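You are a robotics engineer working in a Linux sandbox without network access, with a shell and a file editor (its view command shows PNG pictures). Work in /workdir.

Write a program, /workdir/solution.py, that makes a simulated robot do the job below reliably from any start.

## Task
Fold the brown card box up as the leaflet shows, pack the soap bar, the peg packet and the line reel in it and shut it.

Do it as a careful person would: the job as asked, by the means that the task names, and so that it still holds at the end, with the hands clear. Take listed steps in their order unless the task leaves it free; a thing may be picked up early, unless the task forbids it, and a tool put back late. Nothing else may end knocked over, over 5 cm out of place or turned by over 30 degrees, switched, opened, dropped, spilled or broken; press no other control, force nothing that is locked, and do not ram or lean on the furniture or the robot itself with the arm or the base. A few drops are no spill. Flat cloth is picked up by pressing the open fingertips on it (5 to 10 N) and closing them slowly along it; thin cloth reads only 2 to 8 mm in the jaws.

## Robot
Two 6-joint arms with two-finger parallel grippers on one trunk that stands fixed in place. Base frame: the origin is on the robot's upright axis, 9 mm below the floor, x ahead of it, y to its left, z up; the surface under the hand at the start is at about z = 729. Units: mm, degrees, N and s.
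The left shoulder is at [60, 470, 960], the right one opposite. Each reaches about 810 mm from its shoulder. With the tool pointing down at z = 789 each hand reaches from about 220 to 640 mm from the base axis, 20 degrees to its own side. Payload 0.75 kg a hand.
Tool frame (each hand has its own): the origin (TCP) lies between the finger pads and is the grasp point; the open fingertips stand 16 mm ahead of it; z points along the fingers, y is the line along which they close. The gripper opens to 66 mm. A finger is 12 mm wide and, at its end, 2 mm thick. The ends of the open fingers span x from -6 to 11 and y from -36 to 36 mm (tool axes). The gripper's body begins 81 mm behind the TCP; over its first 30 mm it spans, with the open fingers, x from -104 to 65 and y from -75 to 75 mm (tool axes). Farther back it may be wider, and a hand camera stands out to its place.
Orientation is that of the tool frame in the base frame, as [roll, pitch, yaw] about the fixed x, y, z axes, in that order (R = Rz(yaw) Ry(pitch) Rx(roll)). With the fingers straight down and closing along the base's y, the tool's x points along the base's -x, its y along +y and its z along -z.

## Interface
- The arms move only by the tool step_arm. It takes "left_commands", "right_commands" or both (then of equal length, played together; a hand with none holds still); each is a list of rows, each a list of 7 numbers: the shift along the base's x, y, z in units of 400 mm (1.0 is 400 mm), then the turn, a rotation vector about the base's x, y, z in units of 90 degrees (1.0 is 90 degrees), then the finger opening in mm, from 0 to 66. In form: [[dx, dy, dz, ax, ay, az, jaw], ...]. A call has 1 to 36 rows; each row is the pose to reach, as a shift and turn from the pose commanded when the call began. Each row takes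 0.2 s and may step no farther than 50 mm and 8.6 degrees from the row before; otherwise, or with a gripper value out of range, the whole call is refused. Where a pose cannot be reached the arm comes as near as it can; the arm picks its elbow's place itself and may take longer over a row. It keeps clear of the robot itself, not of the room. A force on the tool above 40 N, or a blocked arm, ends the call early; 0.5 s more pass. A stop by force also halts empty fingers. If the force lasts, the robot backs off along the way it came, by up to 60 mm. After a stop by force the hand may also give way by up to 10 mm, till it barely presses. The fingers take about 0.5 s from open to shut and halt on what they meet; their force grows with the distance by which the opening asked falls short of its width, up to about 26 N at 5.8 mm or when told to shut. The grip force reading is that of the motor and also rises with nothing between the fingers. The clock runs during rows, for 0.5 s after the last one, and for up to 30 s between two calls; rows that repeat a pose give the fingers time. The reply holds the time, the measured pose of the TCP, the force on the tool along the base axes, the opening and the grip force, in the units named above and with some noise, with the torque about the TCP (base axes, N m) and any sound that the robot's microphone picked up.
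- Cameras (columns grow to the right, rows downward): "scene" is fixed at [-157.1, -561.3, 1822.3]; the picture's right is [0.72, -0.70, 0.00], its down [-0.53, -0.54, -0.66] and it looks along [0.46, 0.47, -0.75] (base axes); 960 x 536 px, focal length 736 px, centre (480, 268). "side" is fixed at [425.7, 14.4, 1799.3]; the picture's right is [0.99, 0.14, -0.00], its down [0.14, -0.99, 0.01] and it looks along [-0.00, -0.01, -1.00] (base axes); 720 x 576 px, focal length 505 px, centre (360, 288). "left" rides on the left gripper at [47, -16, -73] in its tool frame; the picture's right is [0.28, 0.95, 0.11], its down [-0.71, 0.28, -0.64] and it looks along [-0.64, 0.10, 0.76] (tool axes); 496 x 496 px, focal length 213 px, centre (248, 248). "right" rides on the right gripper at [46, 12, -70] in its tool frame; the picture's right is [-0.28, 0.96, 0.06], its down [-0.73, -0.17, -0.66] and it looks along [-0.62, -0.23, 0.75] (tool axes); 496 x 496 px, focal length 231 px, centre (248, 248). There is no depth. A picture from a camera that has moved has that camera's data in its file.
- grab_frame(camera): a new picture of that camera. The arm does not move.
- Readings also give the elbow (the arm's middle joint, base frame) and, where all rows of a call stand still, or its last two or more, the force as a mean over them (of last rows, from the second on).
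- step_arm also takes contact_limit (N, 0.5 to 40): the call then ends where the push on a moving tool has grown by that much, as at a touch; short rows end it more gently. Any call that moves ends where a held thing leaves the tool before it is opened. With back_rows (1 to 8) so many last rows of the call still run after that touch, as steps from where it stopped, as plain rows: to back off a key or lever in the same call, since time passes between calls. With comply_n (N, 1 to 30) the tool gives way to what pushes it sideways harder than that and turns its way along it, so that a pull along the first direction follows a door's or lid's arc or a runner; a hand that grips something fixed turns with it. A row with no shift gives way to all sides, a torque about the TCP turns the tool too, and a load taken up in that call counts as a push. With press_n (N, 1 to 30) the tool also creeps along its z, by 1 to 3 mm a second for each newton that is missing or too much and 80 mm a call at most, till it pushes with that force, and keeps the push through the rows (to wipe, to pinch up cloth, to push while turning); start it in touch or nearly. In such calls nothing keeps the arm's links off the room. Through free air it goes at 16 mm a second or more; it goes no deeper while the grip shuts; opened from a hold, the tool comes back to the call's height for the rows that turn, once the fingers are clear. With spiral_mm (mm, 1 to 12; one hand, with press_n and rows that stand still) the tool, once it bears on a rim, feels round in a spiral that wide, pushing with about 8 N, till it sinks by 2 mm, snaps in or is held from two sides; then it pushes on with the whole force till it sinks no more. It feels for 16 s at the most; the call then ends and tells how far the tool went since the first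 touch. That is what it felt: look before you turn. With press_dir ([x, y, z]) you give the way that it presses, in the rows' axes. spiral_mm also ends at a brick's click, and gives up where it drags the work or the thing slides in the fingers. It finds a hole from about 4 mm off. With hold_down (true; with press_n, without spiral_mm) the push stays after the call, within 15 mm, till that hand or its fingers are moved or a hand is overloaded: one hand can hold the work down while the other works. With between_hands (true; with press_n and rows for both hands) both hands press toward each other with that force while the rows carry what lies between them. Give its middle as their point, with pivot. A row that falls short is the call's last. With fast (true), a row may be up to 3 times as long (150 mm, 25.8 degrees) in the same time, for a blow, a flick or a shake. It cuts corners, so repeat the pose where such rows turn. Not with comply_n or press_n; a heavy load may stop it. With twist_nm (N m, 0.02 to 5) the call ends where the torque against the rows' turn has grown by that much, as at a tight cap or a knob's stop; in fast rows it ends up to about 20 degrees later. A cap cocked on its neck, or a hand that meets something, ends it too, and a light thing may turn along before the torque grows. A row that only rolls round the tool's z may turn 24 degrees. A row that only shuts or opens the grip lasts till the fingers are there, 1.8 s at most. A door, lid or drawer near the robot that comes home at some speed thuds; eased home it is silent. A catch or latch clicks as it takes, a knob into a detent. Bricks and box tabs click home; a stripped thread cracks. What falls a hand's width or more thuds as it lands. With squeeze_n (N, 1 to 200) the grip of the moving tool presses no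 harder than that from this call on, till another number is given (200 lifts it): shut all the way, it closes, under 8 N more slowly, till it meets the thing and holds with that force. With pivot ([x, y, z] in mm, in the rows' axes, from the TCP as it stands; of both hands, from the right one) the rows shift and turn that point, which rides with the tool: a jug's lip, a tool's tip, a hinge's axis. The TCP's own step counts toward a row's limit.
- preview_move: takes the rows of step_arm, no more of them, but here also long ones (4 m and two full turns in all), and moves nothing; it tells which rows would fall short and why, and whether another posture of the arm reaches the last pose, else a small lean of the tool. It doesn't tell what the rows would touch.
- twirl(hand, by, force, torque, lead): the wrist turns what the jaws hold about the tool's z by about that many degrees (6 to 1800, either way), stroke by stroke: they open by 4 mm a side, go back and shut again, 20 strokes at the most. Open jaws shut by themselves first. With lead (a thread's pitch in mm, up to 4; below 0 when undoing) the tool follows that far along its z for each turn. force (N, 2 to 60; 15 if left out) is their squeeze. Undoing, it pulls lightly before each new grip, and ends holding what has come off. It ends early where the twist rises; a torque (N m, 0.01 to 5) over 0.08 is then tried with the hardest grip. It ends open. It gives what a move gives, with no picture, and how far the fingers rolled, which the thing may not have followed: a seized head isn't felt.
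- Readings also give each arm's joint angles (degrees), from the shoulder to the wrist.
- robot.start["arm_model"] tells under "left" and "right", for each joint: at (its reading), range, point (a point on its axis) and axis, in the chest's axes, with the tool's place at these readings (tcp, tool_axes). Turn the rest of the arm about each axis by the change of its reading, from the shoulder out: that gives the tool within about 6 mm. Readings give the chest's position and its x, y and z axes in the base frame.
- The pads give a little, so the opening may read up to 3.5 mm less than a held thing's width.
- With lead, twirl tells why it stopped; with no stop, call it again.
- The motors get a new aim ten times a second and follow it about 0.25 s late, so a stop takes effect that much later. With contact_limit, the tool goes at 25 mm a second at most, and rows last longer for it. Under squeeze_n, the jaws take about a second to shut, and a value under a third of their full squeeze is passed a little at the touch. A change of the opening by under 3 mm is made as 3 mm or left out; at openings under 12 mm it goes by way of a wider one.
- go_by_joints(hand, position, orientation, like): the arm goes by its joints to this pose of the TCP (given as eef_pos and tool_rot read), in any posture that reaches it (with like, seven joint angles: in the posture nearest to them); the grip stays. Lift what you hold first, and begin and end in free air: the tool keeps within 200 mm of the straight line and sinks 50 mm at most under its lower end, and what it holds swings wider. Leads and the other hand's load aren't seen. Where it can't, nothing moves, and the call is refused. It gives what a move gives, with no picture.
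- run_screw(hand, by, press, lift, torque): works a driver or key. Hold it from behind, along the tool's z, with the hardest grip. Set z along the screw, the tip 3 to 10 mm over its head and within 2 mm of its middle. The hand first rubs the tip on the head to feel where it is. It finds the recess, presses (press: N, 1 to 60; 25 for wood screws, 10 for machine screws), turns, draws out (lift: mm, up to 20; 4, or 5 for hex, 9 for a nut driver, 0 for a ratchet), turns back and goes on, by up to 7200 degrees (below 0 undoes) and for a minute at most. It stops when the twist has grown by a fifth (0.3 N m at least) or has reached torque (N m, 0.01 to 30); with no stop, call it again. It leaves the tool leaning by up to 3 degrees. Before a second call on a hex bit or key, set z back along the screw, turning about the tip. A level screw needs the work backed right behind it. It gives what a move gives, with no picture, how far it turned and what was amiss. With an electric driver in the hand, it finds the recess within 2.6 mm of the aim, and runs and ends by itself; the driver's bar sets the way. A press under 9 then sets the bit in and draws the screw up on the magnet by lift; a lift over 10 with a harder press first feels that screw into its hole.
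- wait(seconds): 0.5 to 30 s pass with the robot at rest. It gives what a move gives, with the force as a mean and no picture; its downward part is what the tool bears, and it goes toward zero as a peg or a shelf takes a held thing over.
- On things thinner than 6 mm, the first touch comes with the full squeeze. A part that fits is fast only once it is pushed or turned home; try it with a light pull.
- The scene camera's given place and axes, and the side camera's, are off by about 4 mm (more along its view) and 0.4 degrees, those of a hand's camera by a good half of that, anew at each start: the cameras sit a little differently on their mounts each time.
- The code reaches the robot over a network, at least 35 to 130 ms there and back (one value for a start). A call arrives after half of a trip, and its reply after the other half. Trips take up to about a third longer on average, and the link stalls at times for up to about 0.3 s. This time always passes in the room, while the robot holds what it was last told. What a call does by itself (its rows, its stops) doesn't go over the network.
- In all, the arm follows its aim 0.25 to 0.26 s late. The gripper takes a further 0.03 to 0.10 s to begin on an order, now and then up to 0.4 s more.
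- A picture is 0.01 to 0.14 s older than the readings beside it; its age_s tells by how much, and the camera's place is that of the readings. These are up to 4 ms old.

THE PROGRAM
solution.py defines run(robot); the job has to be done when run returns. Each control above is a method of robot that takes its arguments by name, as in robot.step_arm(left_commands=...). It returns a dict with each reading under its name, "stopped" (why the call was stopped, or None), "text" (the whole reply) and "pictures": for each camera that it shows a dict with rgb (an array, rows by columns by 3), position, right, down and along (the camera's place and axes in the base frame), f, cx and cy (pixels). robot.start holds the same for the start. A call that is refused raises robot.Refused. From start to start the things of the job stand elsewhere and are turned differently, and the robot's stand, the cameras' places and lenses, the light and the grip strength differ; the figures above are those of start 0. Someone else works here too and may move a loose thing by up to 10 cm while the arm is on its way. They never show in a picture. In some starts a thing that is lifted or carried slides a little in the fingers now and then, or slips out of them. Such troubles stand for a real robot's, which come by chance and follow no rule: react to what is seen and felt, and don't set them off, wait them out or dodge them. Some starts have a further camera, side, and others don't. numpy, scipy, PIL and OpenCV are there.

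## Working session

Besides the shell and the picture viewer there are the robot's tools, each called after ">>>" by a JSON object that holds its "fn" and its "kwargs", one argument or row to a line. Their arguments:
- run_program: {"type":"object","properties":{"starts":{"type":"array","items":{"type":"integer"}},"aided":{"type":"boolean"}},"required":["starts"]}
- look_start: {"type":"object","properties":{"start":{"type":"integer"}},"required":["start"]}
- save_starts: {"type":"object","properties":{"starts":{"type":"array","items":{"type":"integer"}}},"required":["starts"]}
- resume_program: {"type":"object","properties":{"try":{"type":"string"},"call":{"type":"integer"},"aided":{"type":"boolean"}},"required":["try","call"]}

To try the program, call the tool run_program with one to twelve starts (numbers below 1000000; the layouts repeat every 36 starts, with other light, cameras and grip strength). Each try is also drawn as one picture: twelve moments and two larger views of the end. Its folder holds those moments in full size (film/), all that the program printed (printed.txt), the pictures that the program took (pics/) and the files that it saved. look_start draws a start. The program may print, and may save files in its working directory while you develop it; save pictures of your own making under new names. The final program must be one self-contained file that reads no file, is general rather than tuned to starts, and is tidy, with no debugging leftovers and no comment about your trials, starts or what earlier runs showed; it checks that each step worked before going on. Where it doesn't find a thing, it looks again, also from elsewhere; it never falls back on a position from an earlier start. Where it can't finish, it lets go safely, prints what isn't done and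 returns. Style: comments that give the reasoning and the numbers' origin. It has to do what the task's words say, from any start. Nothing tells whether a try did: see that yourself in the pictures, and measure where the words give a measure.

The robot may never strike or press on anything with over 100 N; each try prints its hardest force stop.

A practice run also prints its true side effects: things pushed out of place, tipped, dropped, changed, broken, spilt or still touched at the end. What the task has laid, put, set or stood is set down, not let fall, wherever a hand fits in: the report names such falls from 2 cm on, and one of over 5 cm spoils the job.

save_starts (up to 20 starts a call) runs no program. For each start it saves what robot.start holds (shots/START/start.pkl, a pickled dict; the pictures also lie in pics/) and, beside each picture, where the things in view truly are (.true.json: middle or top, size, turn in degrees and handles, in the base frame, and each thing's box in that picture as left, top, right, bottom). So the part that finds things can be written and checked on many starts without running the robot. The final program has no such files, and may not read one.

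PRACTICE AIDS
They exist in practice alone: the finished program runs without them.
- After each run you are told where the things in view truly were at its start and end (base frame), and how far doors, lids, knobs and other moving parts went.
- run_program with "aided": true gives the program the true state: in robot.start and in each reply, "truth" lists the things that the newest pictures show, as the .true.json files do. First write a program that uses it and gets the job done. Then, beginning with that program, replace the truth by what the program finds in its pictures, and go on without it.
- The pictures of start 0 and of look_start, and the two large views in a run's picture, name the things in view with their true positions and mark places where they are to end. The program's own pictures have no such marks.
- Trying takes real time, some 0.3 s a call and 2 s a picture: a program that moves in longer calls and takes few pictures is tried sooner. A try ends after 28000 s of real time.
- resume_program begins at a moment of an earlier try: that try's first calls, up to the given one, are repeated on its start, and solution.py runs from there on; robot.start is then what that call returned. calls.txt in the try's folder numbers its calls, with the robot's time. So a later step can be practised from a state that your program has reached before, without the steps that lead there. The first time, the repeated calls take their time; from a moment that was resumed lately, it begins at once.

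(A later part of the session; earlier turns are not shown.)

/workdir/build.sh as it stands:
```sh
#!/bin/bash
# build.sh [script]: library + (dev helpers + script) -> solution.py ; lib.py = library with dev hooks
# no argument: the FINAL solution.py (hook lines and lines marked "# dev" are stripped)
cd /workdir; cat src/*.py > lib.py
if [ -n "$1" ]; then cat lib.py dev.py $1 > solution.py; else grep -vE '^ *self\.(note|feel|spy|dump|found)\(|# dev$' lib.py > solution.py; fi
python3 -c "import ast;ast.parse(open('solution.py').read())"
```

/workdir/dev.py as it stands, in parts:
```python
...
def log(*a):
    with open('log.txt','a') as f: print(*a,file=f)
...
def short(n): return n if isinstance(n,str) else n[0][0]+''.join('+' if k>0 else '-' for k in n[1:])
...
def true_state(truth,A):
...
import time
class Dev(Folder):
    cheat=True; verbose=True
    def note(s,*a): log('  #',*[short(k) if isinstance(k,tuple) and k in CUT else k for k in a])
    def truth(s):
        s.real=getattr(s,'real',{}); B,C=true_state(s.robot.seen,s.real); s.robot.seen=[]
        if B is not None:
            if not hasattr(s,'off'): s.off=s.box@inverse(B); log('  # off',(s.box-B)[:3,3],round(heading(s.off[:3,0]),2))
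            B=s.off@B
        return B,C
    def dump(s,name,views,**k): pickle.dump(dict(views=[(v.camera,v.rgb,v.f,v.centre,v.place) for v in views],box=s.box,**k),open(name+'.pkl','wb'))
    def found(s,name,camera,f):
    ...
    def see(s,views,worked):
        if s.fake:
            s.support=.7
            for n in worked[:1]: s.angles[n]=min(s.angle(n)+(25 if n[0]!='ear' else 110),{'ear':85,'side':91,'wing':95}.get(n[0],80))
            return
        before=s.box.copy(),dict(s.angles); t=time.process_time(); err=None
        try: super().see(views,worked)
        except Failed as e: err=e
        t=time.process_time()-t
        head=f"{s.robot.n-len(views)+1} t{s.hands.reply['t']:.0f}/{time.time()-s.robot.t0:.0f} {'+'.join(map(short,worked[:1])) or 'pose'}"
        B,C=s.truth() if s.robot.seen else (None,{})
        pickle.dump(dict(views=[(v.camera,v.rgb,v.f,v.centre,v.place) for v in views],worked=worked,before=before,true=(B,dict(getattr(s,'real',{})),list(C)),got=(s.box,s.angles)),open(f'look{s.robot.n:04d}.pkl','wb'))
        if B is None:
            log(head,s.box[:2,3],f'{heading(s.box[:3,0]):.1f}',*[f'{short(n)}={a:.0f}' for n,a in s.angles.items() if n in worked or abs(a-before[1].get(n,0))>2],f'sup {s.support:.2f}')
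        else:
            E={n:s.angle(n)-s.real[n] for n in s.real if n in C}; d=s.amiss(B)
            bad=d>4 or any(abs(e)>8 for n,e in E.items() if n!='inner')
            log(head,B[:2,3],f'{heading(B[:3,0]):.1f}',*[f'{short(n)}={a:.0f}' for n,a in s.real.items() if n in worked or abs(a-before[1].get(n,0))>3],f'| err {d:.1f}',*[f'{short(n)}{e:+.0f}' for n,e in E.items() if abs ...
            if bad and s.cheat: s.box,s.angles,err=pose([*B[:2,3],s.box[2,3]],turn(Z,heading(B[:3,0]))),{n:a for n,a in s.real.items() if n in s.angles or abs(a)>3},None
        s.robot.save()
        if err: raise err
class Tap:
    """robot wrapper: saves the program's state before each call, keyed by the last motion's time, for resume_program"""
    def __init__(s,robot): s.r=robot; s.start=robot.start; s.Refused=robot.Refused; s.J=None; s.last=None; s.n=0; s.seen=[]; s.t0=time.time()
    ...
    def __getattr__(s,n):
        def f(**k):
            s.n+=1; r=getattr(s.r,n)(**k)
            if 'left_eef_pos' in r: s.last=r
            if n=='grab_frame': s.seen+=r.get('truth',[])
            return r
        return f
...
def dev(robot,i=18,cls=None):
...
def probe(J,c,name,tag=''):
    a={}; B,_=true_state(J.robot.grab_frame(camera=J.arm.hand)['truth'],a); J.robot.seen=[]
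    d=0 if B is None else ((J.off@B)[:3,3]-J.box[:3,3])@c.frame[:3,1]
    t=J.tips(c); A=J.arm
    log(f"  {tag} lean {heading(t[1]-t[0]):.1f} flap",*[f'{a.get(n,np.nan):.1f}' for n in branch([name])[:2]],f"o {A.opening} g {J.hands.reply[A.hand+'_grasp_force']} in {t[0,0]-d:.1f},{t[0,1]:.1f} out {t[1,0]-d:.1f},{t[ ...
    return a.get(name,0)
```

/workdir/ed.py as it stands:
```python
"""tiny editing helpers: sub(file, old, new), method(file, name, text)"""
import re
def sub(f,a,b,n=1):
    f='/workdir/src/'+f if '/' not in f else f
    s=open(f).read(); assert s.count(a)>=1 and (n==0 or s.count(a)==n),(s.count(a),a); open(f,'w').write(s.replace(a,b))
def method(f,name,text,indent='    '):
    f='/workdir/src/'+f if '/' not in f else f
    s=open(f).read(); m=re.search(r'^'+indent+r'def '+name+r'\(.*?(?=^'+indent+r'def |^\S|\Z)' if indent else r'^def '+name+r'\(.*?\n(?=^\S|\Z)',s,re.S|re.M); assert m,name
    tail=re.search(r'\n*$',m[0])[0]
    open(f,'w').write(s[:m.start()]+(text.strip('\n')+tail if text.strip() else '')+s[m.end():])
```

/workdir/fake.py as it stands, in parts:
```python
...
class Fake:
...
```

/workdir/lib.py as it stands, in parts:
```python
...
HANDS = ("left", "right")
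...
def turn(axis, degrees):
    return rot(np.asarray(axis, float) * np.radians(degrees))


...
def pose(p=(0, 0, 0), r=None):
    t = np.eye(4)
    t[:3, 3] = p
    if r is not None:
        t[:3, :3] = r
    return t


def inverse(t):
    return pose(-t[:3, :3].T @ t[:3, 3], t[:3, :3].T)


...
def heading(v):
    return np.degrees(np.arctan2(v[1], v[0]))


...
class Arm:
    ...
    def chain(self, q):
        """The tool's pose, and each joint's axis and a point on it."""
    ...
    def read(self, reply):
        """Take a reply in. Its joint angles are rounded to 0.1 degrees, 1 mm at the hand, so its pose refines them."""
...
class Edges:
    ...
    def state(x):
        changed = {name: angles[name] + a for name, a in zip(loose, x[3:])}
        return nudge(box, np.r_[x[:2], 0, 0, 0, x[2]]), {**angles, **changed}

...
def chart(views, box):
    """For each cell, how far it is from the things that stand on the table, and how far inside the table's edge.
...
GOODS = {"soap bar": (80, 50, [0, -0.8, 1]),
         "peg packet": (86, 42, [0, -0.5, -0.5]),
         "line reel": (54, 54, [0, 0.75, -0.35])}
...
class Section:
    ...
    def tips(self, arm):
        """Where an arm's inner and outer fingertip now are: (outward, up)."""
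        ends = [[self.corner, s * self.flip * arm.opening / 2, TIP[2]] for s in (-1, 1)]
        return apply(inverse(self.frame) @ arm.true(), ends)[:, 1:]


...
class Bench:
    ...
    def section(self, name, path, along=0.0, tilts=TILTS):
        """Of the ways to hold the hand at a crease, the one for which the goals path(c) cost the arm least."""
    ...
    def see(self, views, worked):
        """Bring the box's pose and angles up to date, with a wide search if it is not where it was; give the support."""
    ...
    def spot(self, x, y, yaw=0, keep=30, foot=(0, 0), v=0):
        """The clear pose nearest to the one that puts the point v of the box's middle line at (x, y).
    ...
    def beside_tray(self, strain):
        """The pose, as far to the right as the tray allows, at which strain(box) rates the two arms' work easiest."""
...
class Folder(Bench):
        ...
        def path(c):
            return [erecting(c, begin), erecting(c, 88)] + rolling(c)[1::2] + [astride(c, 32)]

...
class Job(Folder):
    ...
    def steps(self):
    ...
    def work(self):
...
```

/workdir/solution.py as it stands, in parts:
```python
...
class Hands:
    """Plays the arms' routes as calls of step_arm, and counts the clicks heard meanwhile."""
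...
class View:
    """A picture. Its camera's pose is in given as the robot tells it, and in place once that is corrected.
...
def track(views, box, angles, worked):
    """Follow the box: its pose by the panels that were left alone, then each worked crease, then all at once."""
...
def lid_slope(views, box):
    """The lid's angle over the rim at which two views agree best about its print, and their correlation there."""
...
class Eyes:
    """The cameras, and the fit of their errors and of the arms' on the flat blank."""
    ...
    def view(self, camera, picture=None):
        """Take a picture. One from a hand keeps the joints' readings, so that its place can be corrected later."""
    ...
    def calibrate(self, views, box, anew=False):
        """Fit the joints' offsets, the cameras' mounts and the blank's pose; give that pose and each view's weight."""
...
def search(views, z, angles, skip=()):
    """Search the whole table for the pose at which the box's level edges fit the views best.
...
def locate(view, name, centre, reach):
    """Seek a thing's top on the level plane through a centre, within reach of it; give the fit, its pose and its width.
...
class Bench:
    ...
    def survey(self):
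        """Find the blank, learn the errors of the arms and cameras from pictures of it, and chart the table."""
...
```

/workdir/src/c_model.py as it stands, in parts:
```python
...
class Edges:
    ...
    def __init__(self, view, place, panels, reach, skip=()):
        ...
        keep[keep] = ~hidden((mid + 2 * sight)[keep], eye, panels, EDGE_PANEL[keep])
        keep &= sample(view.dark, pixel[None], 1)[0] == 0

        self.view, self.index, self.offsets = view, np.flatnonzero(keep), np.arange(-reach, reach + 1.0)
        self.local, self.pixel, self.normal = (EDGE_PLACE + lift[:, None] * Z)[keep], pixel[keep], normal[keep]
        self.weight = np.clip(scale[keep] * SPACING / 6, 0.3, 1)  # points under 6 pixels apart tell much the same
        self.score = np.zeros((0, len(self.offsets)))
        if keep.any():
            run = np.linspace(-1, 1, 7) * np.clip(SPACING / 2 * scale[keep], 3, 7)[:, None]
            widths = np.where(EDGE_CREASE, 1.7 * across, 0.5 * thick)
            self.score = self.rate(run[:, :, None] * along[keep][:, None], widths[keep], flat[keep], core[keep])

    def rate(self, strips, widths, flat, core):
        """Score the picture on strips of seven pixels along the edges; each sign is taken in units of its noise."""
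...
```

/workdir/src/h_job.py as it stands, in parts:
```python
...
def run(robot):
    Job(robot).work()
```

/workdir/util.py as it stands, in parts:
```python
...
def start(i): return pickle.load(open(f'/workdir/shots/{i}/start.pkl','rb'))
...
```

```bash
    def front(self):
        """Make the double front wall.

        Its top is bent ahead, while the table backs it; that crease's spring later pushes the tabs into their slots.
        Then the wall is peeled up just far enough for the right hand to get behind it.
        """
        def strain(box):
            ways = [Section(box, {}, "front", -38, tilt, -1) for tilt in (0, 18)]
            paths = [[erecting(c, 50)] + rolling(c)[1::3] + [astride(c, 32)] for c in ways]
            return min(self.hands.right.strain(path, box[2, 3]) for path in paths)

        if self.angle("front") < 28:
            self.shift(self.spot(380, 310))
        if self.angle("front") < 10:
            self.fold("top", 56.5, 146, 79)
        for _ in range(6):
            if self.angle("front") < 36:
                self.peel("front", WALL + CARD / 2, hold=SET)
        self.check("front", 28)
        for side in SIDES[::-1]:  # the inner wall would jam on the ears of a side that leans out
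            self.shift(self.box, [side], inward=3)
        self.shift(self.beside_tray(strain))
        self.tuck()

    def back_wall(self, side):
        """Take the box by a side and tip it over its back crease while the table holds the lid."""
        hinge = apply(self.box, [0, HALF_V, 0])

        def held(way, tipped, jaw=0, back=0):
            t = Section(self.box, self.angles, side, 25, *way).hand([0, 15], 0, 0)[0] @ pose(-back * Z)
            clearance = pose(min(tipped / 5, 3) * Z)  # for the card's thickness
            return clearance @ about(hinge, self.box[:3, 0], -tipped) @ t, jaw

        def cost(way):
            path = [held(way, a) for a in range(0, 91, 15)]
            return max(self.strain(path[:1]), self.arm.strain(path, self.box[2, 3]))

        way = min([(side[1] * tilt, flip) for tilt in (25, 35, 15, 45) for flip in (1, -1)], key=cost)
        self.note(side, way, cost(way))
        self.travel(held(way, 0, 40, 60))
        self.touch([held(way, 0, 40)] + [held(way, 0)] * 5 + [held(way, a) for a in np.linspace(0, 90, 20)], rest=1)
        self.robot.wait(seconds=SET)
        self.feel(None, "back")
        if self.arm.opening > 0.8:  # the box is still in the jaws
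            leave = [held(way, 0, 30)] * 3 + [held(way, 0, 30, 70)]
            self.move([held(way, a) for a in np.linspace(90, 0, 14)] + leave, 15)
        self.look("back")

    def lid(self):
        """Bend the creases of the wings, the flap and the back wall.

        The wings have to rest at over 90 degrees to find their way into the box. The flap is left at about 60: pushed
        in behind the front wall, it springs against it, and that friction is what holds the lid shut.
        """
        for name, x, y, foot, width, most, enough, along in ((("wing", -1), 402, 330, (-140, 239), WING, 165, 93, 15),
                                                             (("wing", 1), 365, 450, (140, 239), WING, 165, 93, 15),
                                                             ("flap", 380, 450, (0, 356), FLAP, 118, 58, 0)):
            if self.angle("back") < 8 and self.raised(name) < enough:
                place = self.spot(x, y, foot=foot, v=LID_V)
                if self.amiss(place) > 20:
                    self.shift(place)
                self.fold(name, width, most, enough, along)
        for side in SIDES[::-1] * 2:
            if self.angle("back") < 18:  # the lid's weight pulls it back to about 30
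                self.back_wall(side)
        self.check("back", 14)


EOF
rm src/f_job.py
cat > src/h_job.py <<'EOF'
# ------------------------------------------------------------------------------------------------- packing and shutting

# Fits from locate: it may be the thing, it is clear enough to grasp by, and no other view need be asked.
LIKELY, CLEAR, CERTAIN = 0.8, 1.05, 1.6
GRIP = 10  # many times the goods' weight, and gentle enough for a light carton


class Job(Folder):
    """Packing, shutting, and the order of all the steps. A thing's pose is that of the middle of its underside."""

    def resting(self, top):
        """The pose of a thing that is seen at top, on what lies under it: the box's floor, the tray or the table."""
        boxed = abs(apply(inverse(self.box), top[:3, 3])[:2]).max() < HALF_V
        height = CARD if boxed else 4 if self.room[cells(top[:3, 3])] < 0 else 0
        return pose([*top[:2, 3], self.box[2, 3] - CARD / 2 + height], top[:3, :3])

    def seek(self, name):
        """The likeliest poses of a thing, best first: by the fixed cameras, then by the hands' from several stations."""
        self.park(self.arm)
        stations = [("right", 390, -170), ("right", 470, -130), ("right", 300, -250),  # over all that the arms reach
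                    ("left", 300, 90), ("left", *self.box[:2, 3])]
        found = []
        for camera, *point in [[camera] for camera in self.eyes.fixed] + stations:
            if point:
                self.use(self.hands.arms[camera])
                self.travel((self.upright(np.array([*point, 950]) + self.rng.uniform(-15, 15, 3)), OPEN))
            fit, top, _ = locate(self.eyes.view(camera), name, [450, -70, self.box[2, 3] + TALL], 400)
            self.found(name, camera, (fit, top, _))
            found.append((fit, self.resting(top)))
            if fit > CERTAIN:
                break
        return [thing for _, thing in sorted(found, key=lambda option: -option[0])[:4]]

    def halfway(self):
        """A place on the table that both hands reach, with 65 mm of room around it."""
        points = np.mgrid[290:421:5, -60:121:5, 0:1].reshape(3, -1).T + (self.box[2, 3] - CARD / 2) * Z
        near = np.linalg.norm(points[:, None, :2] - self.rim()[:, :2], axis=2).min(1)
        room = np.min([self.room[cells(points)], self.inland[cells(points)] + 10, near - 20], 0)
        far = np.max([np.linalg.norm(points - arm.shoulder, axis=1) for arm in self.hands.arms.values()], 0)
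        return points[np.argmin(far + 4 * np.maximum(0, 65 - room) + abs(points[:, 0] - 310))]

    def carriage(self, name, thing):
        """The easiest way to move a thing on, or None: the arm, its hold, and the pose to set the thing down at.

        That is its place in the box if one arm reaches both ends, else a place halfway, for the other arm to go on from.
        """
        def within_reach(t):
            return np.linalg.norm(apply(t, -200 * Z) - self.arm.shoulder) < 600  # of the wrist; a quick first test

        slot, halfway = self.box @ pose([*PLACES[name], CARD / 2]), self.halfway()
        least, best, working = 100, None, self.arm
        for (cost, spin, hold), arm in itertools.product(holds(name), self.hands.arms.values()):
            self.arm, take = arm, thing @ hold
            if cost >= least or not within_reach(take):
                continue
            swing = heading(halfway - arm.shoulder) - heading(thing[:3, 3] - arm.shoulder)
            targets = [(0, slot @ pose(r=turn(Z, a - spin))) for a in (0, 180)]
            targets += [(8, pose(halfway, turn(Z, swing + a) @ thing[:3, :3])) for a in (0, -50, 50)]
            for detour, target in targets:
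                if cost + detour < least and within_reach(target @ hold):
                    path = [lifted((blend(take, target @ hold, f), 0), up)
                            for f, up in ((0, 0), (0, 60), (0.3, 60), (0.7, 60), (1, 60), (1, 0))]
                    total = cost + detour + self.strain(path) + np.linalg.norm(gap(thing, target)[1]) / 3
                    if total < least:
                        least, best = total, (arm, hold, target)
        self.arm = working
        self.note("carry", name, round(least, 1), *([best[0].hand, best[1][:3, 2].round(2), best[2][:2, 3]] if best else []))
        return best

    def hover(self, thing, way):
        """Bring the open hand to 75 mm before its hold on a thing, from where its camera sees the whole top."""
        arm, hold, _ = way
        self.use(arm)
        self.travel((thing @ hold @ pose(-75 * Z), OPEN))

    def carry(self, take, put, width, rise):
        """Pick a thing up and set it down; tell whether it came along, which the jaws' opening shows."""
        wide = min(OPEN, width + 11)  # no wider than needed, for its neighbours' sake
        self.move(lifted((take, wide), TALL + 4))
        self.settle(lifted((take, wide), TALL + 4))
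        self.touch(lifted((take, wide), 8), 6, rest=1)
        held = self.arm.true()[2, 3] < take[2, 3] + 12  # else a finger has landed on something
        if held:
            self.touch([(take, wide)] * 2, 6)
            self.touch([(take, 0)] * 7, 6, rest=1, squeeze=GRIP)
            self.hands.carrying = True
            for goal, pace in ((lifted((take, 0), rise), 10), (lifted((put, 0), rise), 20), ((put, 0), 8)):
                self.feel()
                for _ in range(2):
                    if self.arm.opening < width - 10 or not self.move(goal, pace, squeeze=GRIP):
                        break
                    self.move([(self.arm.true(), 0)] * 7, squeeze=GRIP)  # stopped: if the thing is gone, the jaws shut
            self.hands.carrying, held = False, self.arm.opening > width - 10
        here = self.arm.true(), min(OPEN, self.arm.opening + 10) if held else wide
        self.move([here] * 3 + [lifted(here, 60)], 15)
        return held

    def stow(self, name, *guesses):
        """Bring a thing to its place in the box; give its pose once it is seen to lie there.

        Every round begins with a close look, so a thing that has been moved, has slid or was lost is found anew.
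        """
        for _ in range(14):
            thing, *guesses = guesses or self.seek(name)
            if not (way := self.carriage(name, thing)):
                continue
            self.hover(thing, way)
            fit, top, width = locate(self.eyes.view(self.arm.hand), name, thing[:3, 3] + TALL * Z, 110)
            self.found(name, self.arm.hand, (fit, top, width))
            moved, thing = np.linalg.norm((top - thing)[:2, 3]) > 20, self.resting(top)
            off = inverse(self.box @ pose([*PLACES[name], 0])) @ thing
            if fit > LIKELY and abs(off[:2, 3]).max() < 8 and (is_round(name) or abs(off[1, 0]) < 0.2):
                return thing
            if fit > LIKELY and moved:
                guesses = [thing, *guesses]
            elif fit > CLEAR and (way := self.carriage(name, thing)):
                _, hold, target = way
                self.hover(thing, way)
                # It is carried low, in case it slips: 12 to 16 mm over the other goods, or over the box's wall.
                outside = all(apply(inverse(self.box), t[:3, 3])[1] < -HALF_V for t in (thing, target))
                guesses = [target if self.carry(thing @ hold, target @ hold, width, 38 if outside else 64) else thing]
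        raise Failed(f"the {name} is not found, is out of reach or does not stay in the jaws")

    def pack(self):
        packed = {}
        for name in GOODS:
            packed[name] = self.stow(name)
            self.use(self.hands.left)
            self.look()
        for name, thing in packed.items():  # one more look at each before the lid hides them
            self.stow(name, thing)

    def close(self):
        """The left hand pushes the lid over; the right one first stops the box from sliding, then leads the flap in."""
        left, right, begin = self.hands.left, self.hands.right, (self.angle("back"), self.angle("lid"))
        pressing = clasping if self.angle("lid") > LIMP else lowering
        self.arm = right
        front = self.section("front", lambda c: [guarding(c)] + [horn(c, *finger) for _, *finger in HORN[::2]])
        self.arm = left
        back = self.section("back", lambda c: swinging(c, *begin)[::3])
        swing = swinging(back, *begin)
        self.travel(swing[0])
        self.arm = right
        self.travel(guarding(front, 15))
        self.settle(guarding(front), 1.5)
        self.arm = left
        self.touch(swing[1:-4], 15)
        self.spy("up", front)
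        for goal in swing[-4:]:
            self.touch(goal, 10)
            left.insist(6)
            self.spy("over", front)

        self.hands.move(10, right=[horn(front, 30, 45, -35), horn(front, 30, 62, -25)])  # round the flap's edge
        for lid, *finger in HORN:
            self.hands.move(6, touching=True, rest=0, left=pressing(back, lid), right=horn(front, *finger))
            left.insist(10)
            right.insist(5)
            self.spy("horn", front)
        right.load = 0 * Z
        self.hands.move(20, right=[horn(front, 10, 70, -45), horn(front, 90, 130, -30)])
        self.spy("out", front)

        for lid in (87, 90, 90):
            self.touch(pressing(back, lid), 5)
            left.insist(12)
        self.robot.wait(seconds=SET)
        self.spy("pressed", front)
        left.load = 0 * Z
        aside = pushing(back, 90, 30, 80, away=30)[0], left.jaw
        self.move([pressing(back, 60), aside, pushing(back, 60, 20, 200, away=30)], 15)
        self.park(right)
        self.spy("free", front)

    def shut(self):
        """Slide the box to where both hands reach it, close it, and see that the lid stays down by itself."""
        def strain(box):
            fronts = [Section(box, {}, "front", 0, tilt, -1) for tilt in (0, 18)]
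            backs = [Section(box, {}, "back", 0, tilt, flip) for tilt in (0, -18) for flip in (1, -1)]
            return (min(self.hands.right.strain([guarding(c), horn(c, *HORN[3][1:])], box[2, 3]) for c in fronts)
                    + min(self.hands.left.strain(swinging(c, 30, 0)[::4], box[2, 3]) for c in backs))

        place = self.beside_tray(strain)
        if self.amiss(place) > 20:
            self.shift(place)
        self.close()
        self.angles.update(back=50, lid=55)  # the hand looks from high enough to clear a lid that has sprung open
        views = [self.overlook("base", aside) for aside in (-160, -40)]
        self.dump("end", views)
        slope, likeness = lid_slope(views, self.box)
        self.note("lid", slope, likeness)
        if slope > 4 or likeness < 0.5:
            self.look("back", "lid", "flap")
            raise Failed("the lid does not stay shut")

    def let_go(self):
        """Stop pushing, set down what is carried, open both hands and take them away."""
        arms = sorted(self.hands.arms.values(), key=lambda arm: arm is not self.arm)
        for arm in arms:
            arm.push, arm.load = 0 * Z, 0 * Z
        for arm in arms:
            self.arm = arm
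            try:
                if self.hands.carrying:
                    self.hands.carrying, here = False, arm.true()
                    self.touch(lifted((here, 0), self.box[2, 3] + 18 - here[2, 3]), 5, rest=1, squeeze=GRIP)
                here = arm.true(), min(OPEN, arm.opening + 20)
                self.move([lifted(here, 3)] * 3 + [lifted(here, 50)])
                self.park(arm)
            except (Failed, self.robot.Refused) as why:
                print(f"The {arm.hand} hand stays where it is: {why}")
        self.arm = self.hands.left

    def attempt(self, step):
        """Try a step up to three times, each from a new look at the box; tell what went wrong last, or None."""
        trouble = None
        for _ in range(3):
            try:
                if step != self.survey:
                    self.use(self.hands.left)
                    self.look()
                step()
                return None
            except (Failed, self.robot.Refused) as why:
                trouble = why
                self.note("FAIL", step.__name__, why)
                self.let_go()
        return trouble

    def steps(self):
        return {"find the blank": self.survey,
                "fold the sides up": self.sides,
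                "turn the ears in": self.ears,
                "lock the front wall": self.front,
                "bend the wings, flap and back wall": self.lid,
                "pack the goods": self.pack,
                "shut the lid": self.shut}

    def work(self):
        to_do = self.steps()
        for text, step in list(to_do.items()):
            if trouble := self.attempt(step):
                print(f"Stopped: {trouble}. Not done: {'; '.join(to_do)}.")
                return
            del to_do[text]
        self.park(self.arm)
        print("The box is folded, packed and shut.")


def run(robot):
    Job(robot).work()
EOF
python3 - <<'EOF'
from ed import sub
sub('src/a_base.py',"import contextlib\n","import contextlib\nimport itertools\n")
sub('src/d_goods.py','''def traits(view''','''def is_round(name):
    return GOODS[name][0] == GOODS[name][1]


def traits(view''')
sub('src/d_goods.py',"    if length == width:\n","    if is_round(name):\n")
sub('src/d_goods.py',"(0,) if length == width else","(0,) if is_round(name) else")
sub('src/d_goods.py',"    length, width, hue = GOODS[name]\n","    _, width, hue = GOODS[name]\n")
open('src/d_goods.py','a').write('''def holds(name):
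    """Ways to grasp a thing across its width, the most upright first: a cost, the spin, and the TCP's pose on it.

    A hand reaches farther if it tilts about the jaws' line, by up to 36 degrees, or skews across it by 7. The pads'
    middle is then a little over 12 mm up, so that no fingertip meets the ground.
    """
    found = []
    spins = range(0, 360, 30 if is_round(name) else 180)
    for tilt, skew, spin in itertools.product(range(-36, 37, 9), (-7, 0, 7), spins):
        r = turn(Z, spin) @ turn(Y, tilt) @ turn(X, skew) @ DOWN
        height = 12 + abs(tilt) / 20 + abs(skew) / 2.5
        found.append((abs(tilt) / 7 + abs(skew) / 2, spin, pose(height * Z - r @ (TIP - 8 * Z), r)))
    return sorted(found, key=lambda option: option[0])


''')
EOF
./build.sh; wc solution.py; awk 'length>120{print FILENAME": "FNR": "length}' solution.py; python3 -m pyflakes solution.py 2>&1 | head; python3 -m pycodestyle --max-line-length=120 solution.py 2>&1 | head
```

```text
  2046  14566 105181 solution.py
solution.py: 1173: 121
solution.py: 1322: 121
solution.py: 1394: 121
solution.py: 1521: 121
solution.py: 1550: 121
solution.py: 1716: 122
solution.py: 1826: 121
solution.py: 1852: 121
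python3.13: No module named pyflakes
python3.13: No module named pycodestyle
```

```bash
cd /workdir && awk 'length>120{print FNR": "$0}' solution.py; cp dev.py x/dev_old.py; cat old_src/*.py > x/lib_old.py; cmp x/lib_old.py x/lib_before_tidy.py; python3 - <<'EOF'
from ed import sub
sub('dev.py','class Dev(Folder):\n    cheat=True; verbose=True\n','class Dev(Job):\n    cheat=True; verbose=True; first=0\n    def steps(s): return dict(list(super().steps().items())[s.first:])\n    def work(s,first=0): s.first=first; super().work()\n    def section(s,name,*a):\n        c=super().section(name,*a)\n        if c.cost>5: s.note("section",name,round(c.cost,1))\n        return c\n    def spot(s,*a,**k): b=super().spot(*a,**k); s.note("spot",b[:2,3],round(heading(b[:3,0]))); return b\n    def beside_tray(s,f): b=super().beside_tray(f); s.note("beside",b[:2,3],round(heading(b[:3,0])),round(f(b))); return b\n')
sub('dev.py','''            s.support=.7
''','')
sub('dev.py','''{'ear':85,'side':91,'wing':95}.get(n[0],80))
            return
''','''{'ear':85,'side':91,'wing':95}.get(n[0],80))
            return .7
''')
sub('dev.py','try: super().see(views,worked)','try: s.support=super().see(views,worked)')
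sub('dev.py','        if err: raise err\n','        if err: raise err\n        return s.support\n')
sub('dev.py',"            if 'left_eef_pos' in r: s.last=r\n","            if 'left_eef_pos' in r: s.last=r\n            if n=='step_arm' and (r['stopped'] or 'short' in r['text']): log('   MOVE',r['t'],(r['stopped'] or '')[11:75],re.findall(r'\\(row.*short.*',r['text'])[:1],*[np.round(r[h+'_eef_pos']) for h in HANDS if h+'_commands' in k])\n")
sub('dev.py',"t=J.tips(c)","t=c.tips(J.arm)")
EOF
cat > eq.py <<'EOF'
# old vs new library on the kinematic fake: compares every robot call
import sys,os,pickle,json,glob,numpy as np,types,traceback
sys.path.insert(0,'/workdir')
src=open('/workdir/fake.py').read().split("os.makedirs")[0]; exec(src)
def load(*files):
    m=types.ModuleType('m'); exec(compile(''.join(open('/workdir/'+f).read() for f in files),files[0],'exec'),m.__dict__); return m
old,new=load('x/lib_old.py','x/dev_old.py'),load('lib.py','dev.py')
os.makedirs('/tmp/fk',exist_ok=True); os.chdir('/tmp/fk')
def go(m,i):
    r=Fake(i); calls=[]; sa=r.step_arm; state={'w':0}
    def step_arm(**k):
        calls.append(k); out=sa(**k)
        for h in ('left','right'):
            if h+'_commands' in k: out[h+'_finger_gap']=max(out[h+'_finger_gap'],state['w'] or (14 if h=='right' else 1))
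        out['stopped']='stopped in row 2: a thing left the tool' if len(calls)%97==0 else 'stopped in row 1: force' if len(calls)%131==0 else None
        out['text']='click' if len(calls)%23==0 else ''
        out['left_grasp_force']=len(calls)%5
        return out
    r.step_arm=step_arm; r.wait=lambda **k:(calls.append(k),r.r)[1]
    def gbj(hand,**k): r.a[hand].command=r.a[hand].chain(r.a[hand].q)[0]; return r.r
    r.go_by_joints=gbj
    J=m.dev(r); J.cheat=False; t=r.start['truth']
    J.box=m.true_state(t,{})[0]; J.room,J.inland=m.chart(list(J.eyes.first.values()),J.box)
    things={x['name']:m.pose(x['centre'],m.turn(m.Z,x['yaw'])) for x in t if x['name'] in m.GOODS}
    m.locate=lambda view,name,c,reach:(1.7,things[name],m.GOODS[name][1])
    carry=J.carry
    def carry2(take,put,width,rise):
        state['w']=width; ok=carry(take,put,width,rise); state['w']=0
        n=[n for n in things if m.GOODS[n][1]==width][0]; things[n]=put@m.inverse(take)@things[n]; return ok
    J.carry=carry2
    J.work(1); return calls
for i in sys.argv[1:]:
    a,b=go(old,i),go(new,i); bad=0
    for n,(p,q) in enumerate(zip(a,b)):
        if p.keys()!=q.keys() or any(np.shape(p[k])!=np.shape(q[k]) or not np.allclose(p[k],q[k],atol=1e-5) for k in p):
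            print('differs at',n,{k:np.shape(v) or v for k,v in p.items()},{k:np.shape(v) or v for k,v in q.items()},[abs(np.array(p[k])-q[k]).max() for k in p if k in q and np.shape(p[k])==np.shape(q[k])]); bad+=1
            if bad>3: break
    print(i,len(a),len(b),'same' if not bad else 'DIFFERENT')
EOF
./build.sh; time python3 eq.py 18 12 2>&1 | tail -30
```

```text
1173: # --------------------------------------------------------------------------------------------- seeing and moving the box
1322:         """Bring the box's pose and angles up to date, with a wide search if it is not where it was; give the support."""
1394:         """Slide the flat blank to a pose under a fingertip; it trails like a sledge, so the finger's place steers it."""
1521:         # The opening tells how far behind the crease the pin truly is. From that follow the leans and openings that keep
1550:             """Angle, lean and opening. The finger's face pushes the edge; past the lean top, its tip pushes the face."""
1716:         # The tabs scrape over the base to their slots. That takes the full squeeze, at the wall's foot, and some rocking.
1826:         """The likeliest poses of a thing, best first: by the fixed cameras, then by the hands' from several stations."""
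1852:         That is its place in the box if one arm reaches both ends, else a place halfway, for the other arm to go on from.
Stopped: the lid does not stay shut. Not done: shut the lid.
Traceback (most recent call last):
  File "/workdir/eq.py", line 33, in <module>
    a,b=go(old,i),go(new,i); bad=0
                  ~~^^^^^^^
  File "/workdir/eq.py", line 26, in go
    carry=J.carry
          ^^^^^^^
AttributeError: 'Dev' object has no attribute 'carry'Traceback (most recent call last):
  File "<stdin>", line 2, in <module>
  File "/workdir/ed.py", line 5, in sub
    s=open(f).read(); assert s.count(a)>=1 and (n==0 or s.count(a)==n),(s.count(a),a); open(f,'w').write(s.replace(a,b))
      ~~~~^^^
FileNotFoundError: [Errno 2] No such file or directory: '/workdir/src/dev.py'

real	0m39.973s
user	0m40.124s
sys	0m0.249s
```

```bash
cd /workdir && cat ed.py; python3 - <<'EOF'
from ed import sub
D='/workdir/dev.py'
sub(D,'class Dev(Folder):\n    cheat=True; verbose=True\n','class Dev(Job):\n    cheat=True; verbose=True; first=0\n    def steps(s): return dict(list(super().steps().items())[s.first:])\n    def work(s,first=0): s.first=first; super().work()\n    def section(s,name,*a):\n        c=super().section(name,*a)\n        if c.cost>5: s.note("section",name,round(c.cost,1))\n        return c\n    def spot(s,*a,**k): b=super().spot(*a,**k); s.note("spot",b[:2,3],round(heading(b[:3,0]))); return b\n    def beside_tray(s,f): b=super().beside_tray(f); s.note("beside",b[:2,3],round(heading(b[:3,0])),round(f(b))); return b\n')
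sub(D,'''            s.support=.7
''','')
sub(D,'''{'ear':85,'side':91,'wing':95}.get(n[0],80))
            return
''','''{'ear':85,'side':91,'wing':95}.get(n[0],80))
            return .7
''')
sub(D,'try: super().see(views,worked)','try: s.support=super().see(views,worked)')
sub(D,'        if err: raise err\n','        if err: raise err\n        return s.support\n')
sub(D,"            if 'left_eef_pos' in r: s.last=r\n","            if 'left_eef_pos' in r: s.last=r\n            if n=='step_arm' and (r['stopped'] or 'short' in r['text']): log('   MOVE',r['t'],(r['stopped'] or '')[11:75],re.findall(r'\\(row.*short.*',r['text'])[:1],*[np.round(r[h+'_eef_pos']) for h in HANDS if h+'_commands' in k])\n")
sub(D,"t=J.tips(c)","t=c.tips(J.arm)")
sub('f_bench.py',"# --------------------------------------------------------------------------------------------- seeing","# -------------------------------------------------------------------------------------------- seeing")
sub('f_bench.py',"Bring the box's pose and angles up to date, with a wide search if it is not where it was; give the support.","Update the box's pose and angles, with a wide search if it is not where it was; give the support.")
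sub('f_bench.py',"Slide the flat blank to a pose under a fingertip; it trails like a sledge, so the finger's place steers it.","Slide the flat blank under a fingertip; it trails like a sledge, so the finger's place steers it.")
sub('g_folder.py',"""From that follow the leans and openings that keep
        # the outer""","""From that follow the leans and openings that
        # keep the outer""")
sub('g_folder.py',"Angle, lean and opening. The finger's face pushes the edge; past the lean top, its tip pushes the face.","Angle, lean, opening. The finger's face pushes the edge; at the lean top, its tip takes over.")
sub('g_folder.py',"The tabs scrape over the base to their slots. That takes the full squeeze, at the wall's foot, and some rocking.","The tabs scrape over the base to their slots, which takes the full squeeze, low down, and some rocking.")
sub('h_job.py',"The likeliest poses of a thing, best first: by the fixed cameras, then by the hands' from several stations.","A thing's likeliest poses, best first: by the fixed cameras, then by the hands' from several stations.")
sub('h_job.py',"else a place halfway, for the other arm to go on from.","else a place halfway, where the other takes over.")
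EOF
./build.sh; awk 'length>120{print FNR": "$0}' solution.py; time python3 eq.py 18 12 2>&1 | tail -30
```

```text
"""tiny editing helpers: sub(file, old, new), method(file, name, text)"""
import re
def sub(f,a,b,n=1):
    f='/workdir/src/'+f if '/' not in f else f
    s=open(f).read(); assert s.count(a)>=1 and (n==0 or s.count(a)==n),(s.count(a),a); open(f,'w').write(s.replace(a,b))
def method(f,name,text,indent='    '):
    f='/workdir/src/'+f if '/' not in f else f
    s=open(f).read(); m=re.search(r'^'+indent+r'def '+name+r'\(.*?(?=^'+indent+r'def |^\S|\Z)' if indent else r'^def '+name+r'\(.*?\n(?=^\S|\Z)',s,re.S|re.M); assert m,name
    tail=re.search(r'\n*$',m[0])[0]
    open(f,'w').write(s[:m.start()]+(text.strip('\n')+tail if text.strip() else '')+s[m.end():])
Stopped: the lid does not stay shut. Not done: shut the lid.
Stopped: the lid does not stay shut. Not done: shut the lid.
18 618 618 same
Stopped: the lid does not stay shut. Not done: shut the lid.
Stopped: the lid does not stay shut. Not done: shut the lid.
12 585 585 same
real	2m26.277s
user	2m26.837s
sys	0m0.404s
```

```bash
cd /workdir && cat > eq2.py <<'EOF'
import sys,os,pickle,json,glob,numpy as np,types
def load(*files):
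    m=types.ModuleType('m'); exec(compile(''.join(open('/workdir/'+f).read() for f in files),files[0],'exec'),m.__dict__); return m
old,new=load('x/lib_old.py'),load('solution.py')
def views(m,vs):
    o=[]
    for cam,rgb,f,c,pl in vs:
        p=dict(rgb=rgb,f=f,cx=c[0]+.5,cy=c[1]+.5,position=pl[:3,3],right=pl[:3,0],down=pl[:3,1],along=pl[:3,2])
        v=m.View(p,cam) if m is new else m.View(p); v.camera=cam; o.append(v)
    return o
fs=sorted(glob.glob('runs/128_start46/look*.pkl'))
for f in fs[::8]:
    d=pickle.load(open(f,'rb'))
    a,b=[m.track(views(m,d['views']),*d['before'],d['worked']) for m in (old,new)]
    print(d['worked'][:1],abs(a[0]-b[0]).max().round(4),round(max([abs(a[1][k]-b[1][k]) for k in a[1]]+[0]),4),round(a[2]-b[2],5))
d=pickle.load(open('runs/128_start46/end.pkl','rb')); print([m.lid_slope(views(m,d['views']),d['box']) for m in (old,new)])
d=pickle.load(open('runs/128_start46/survey.pkl','rb')); a,b=[m.chart(views(m,d['views']),d['box']) for m in (old,new)]; print(abs(a[0]-b[0]).max(),abs(a[1]-b[1]).max())
class R: pass
for i in (3,30):
    r=R(); r.start=pickle.load(open(f'shots/{i}/start.pkl','rb')); out=[]
    for m in (old,new):
        e=m.Eyes(r,m.Hands(r).arms); vs=list(e.first.values()); b=m.search(vs,721,{}); b=b[0] if m is old else b
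        b2,_=e.calibrate(vs,b); out.append([b,b2]+[m.locate(e.first['side'],n,[450,-70,b2[2,3]+22],400)[1] for n in m.GOODS])
    print([abs(p-q).max().round(4) for p,q in zip(*out)])
EOF
python3 eq2.py; cat > lint.py <<'EOF'
# crude check of the final file: unused or undefined names, dev leftovers
import ast,builtins,re,collections
s=open('/workdir/solution.py').read(); t=ast.parse(s)
loads=collections.Counter(n.id for n in ast.walk(t) if isinstance(n,ast.Name) and isinstance(n.ctx,ast.Load))
attrs=collections.Counter(n.attr for n in ast.walk(t) if isinstance(n,ast.Attribute) and isinstance(n.ctx,ast.Load))
stored={n.attr for n in ast.walk(t) if isinstance(n,ast.Attribute) and isinstance(n.ctx,ast.Store)}
defs={n.name for n in ast.walk(t) if isinstance(n,(ast.FunctionDef,ast.ClassDef))}
top=set()
for n in t.body:
    if isinstance(n,(ast.Import,ast.ImportFrom)): top|={a.asname or a.name for a in n.names}
    elif isinstance(n,ast.Assign): top|={x.id for tt in n.targets for x in ast.walk(tt) if isinstance(x,ast.Name)}
    elif hasattr(n,'name'): top.add(n.name)
print('unused',[n for n in top|defs if not loads[n] and not attrs[n] and n not in('run','__init__')],[a for a in stored if not attrs[a]])
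print('self.?',{n.attr for n in ast.walk(t) if isinstance(n,ast.Attribute) and isinstance(n.value,ast.Name) and n.value.id=='self'}-stored-defs)
for f in [m for n in t.body for m in (n.body if isinstance(n,ast.ClassDef) else [n]) if isinstance(m,ast.FunctionDef)]:
    b={n.id for n in ast.walk(f) if isinstance(n,ast.Name) and isinstance(n.ctx,ast.Store)}|{n.arg for n in ast.walk(f) if isinstance(n,ast.arg)}|{n.name for n in ast.walk(f) if isinstance(n,(ast.FunctionDef,ast.ExceptHandler)) and n is not f}
    l={n.id for n in ast.walk(f) if isinstance(n,ast.Name) and isinstance(n.ctx,ast.Load)}
    if l-b-top-set(dir(builtins)): print('undefined',f.name,l-b-top-set(dir(builtins)))
    if b-l-{'_','self'}: print('unused local',f.name,b-l-{'_','self'})
    if b&top: print('shadows',f.name,b&top)
print([l for l in s.split('\n') if re.search(r'\blog\(|pickle|open\(|truth|trial|\brun \d|practice|tuned',l)])
EOF
python3 lint.py
```

```text
() 0.0 0 0.0
(('side', 1),) 0.0 0.0 0.0
(('ear', -1, 1),) 0.0 0.0 0.0
('top',) 0.0 0.0 0.0
() 0.0 0.0 0.0
(('wing', 1),) 0.0 0.0 0.0
('flap',) 0.0 0.0 0.0
[(np.float64(-0.5), np.float32(0.9868398)), (np.float64(-0.5), np.float32(0.9868398))]
0.0 0.0
[np.float64(0.0), np.float64(0.0), np.float64(0.0), np.float64(0.0), np.float64(0.0)]
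[np.float64(0.0), np.float64(0.0), np.float64(0.0), np.float64(0.0), np.float64(0.0)]
unused [] []
self.? set()
shadows __init__ {'run'}
unused local search {'sheet'}
['        r, g, b = cv2.split(np.log(self.rgb.astype(np.float32) + 12))  # the 12 tames the noise in shadows', '    nearest = abs(np.log(widths[:, None] / sigmas + 1e-9)).argmin(1)']
```

```bash
cd /workdir && python3 - <<'EOF'
from ed import sub
sub('c_model.py',"            run = np.linspace(-1, 1, 7)","            steps = np.linspace(-1, 1, 7)")
sub('c_model.py',"self.rate(run[:, :, None]","self.rate(steps[:, :, None]")
sub('h_job.py',"            fit, top, _ = locate(self.eyes.view(camera)","            fit, top, _ = locate(self.eyes.view(camera)")
EOF
./build.sh && python3 lint.py && awk 'length>120' solution.py && cp solution.py x/final_129.py
```

```text
unused [] []
self.? set()
unused local search {'sheet'}
['        r, g, b = cv2.split(np.log(self.rgb.astype(np.float32) + 12))  # the 12 tames the noise in shadows', '    nearest = abs(np.log(widths[:, None] / sigmas + 1e-9)).argmin(1)']
```

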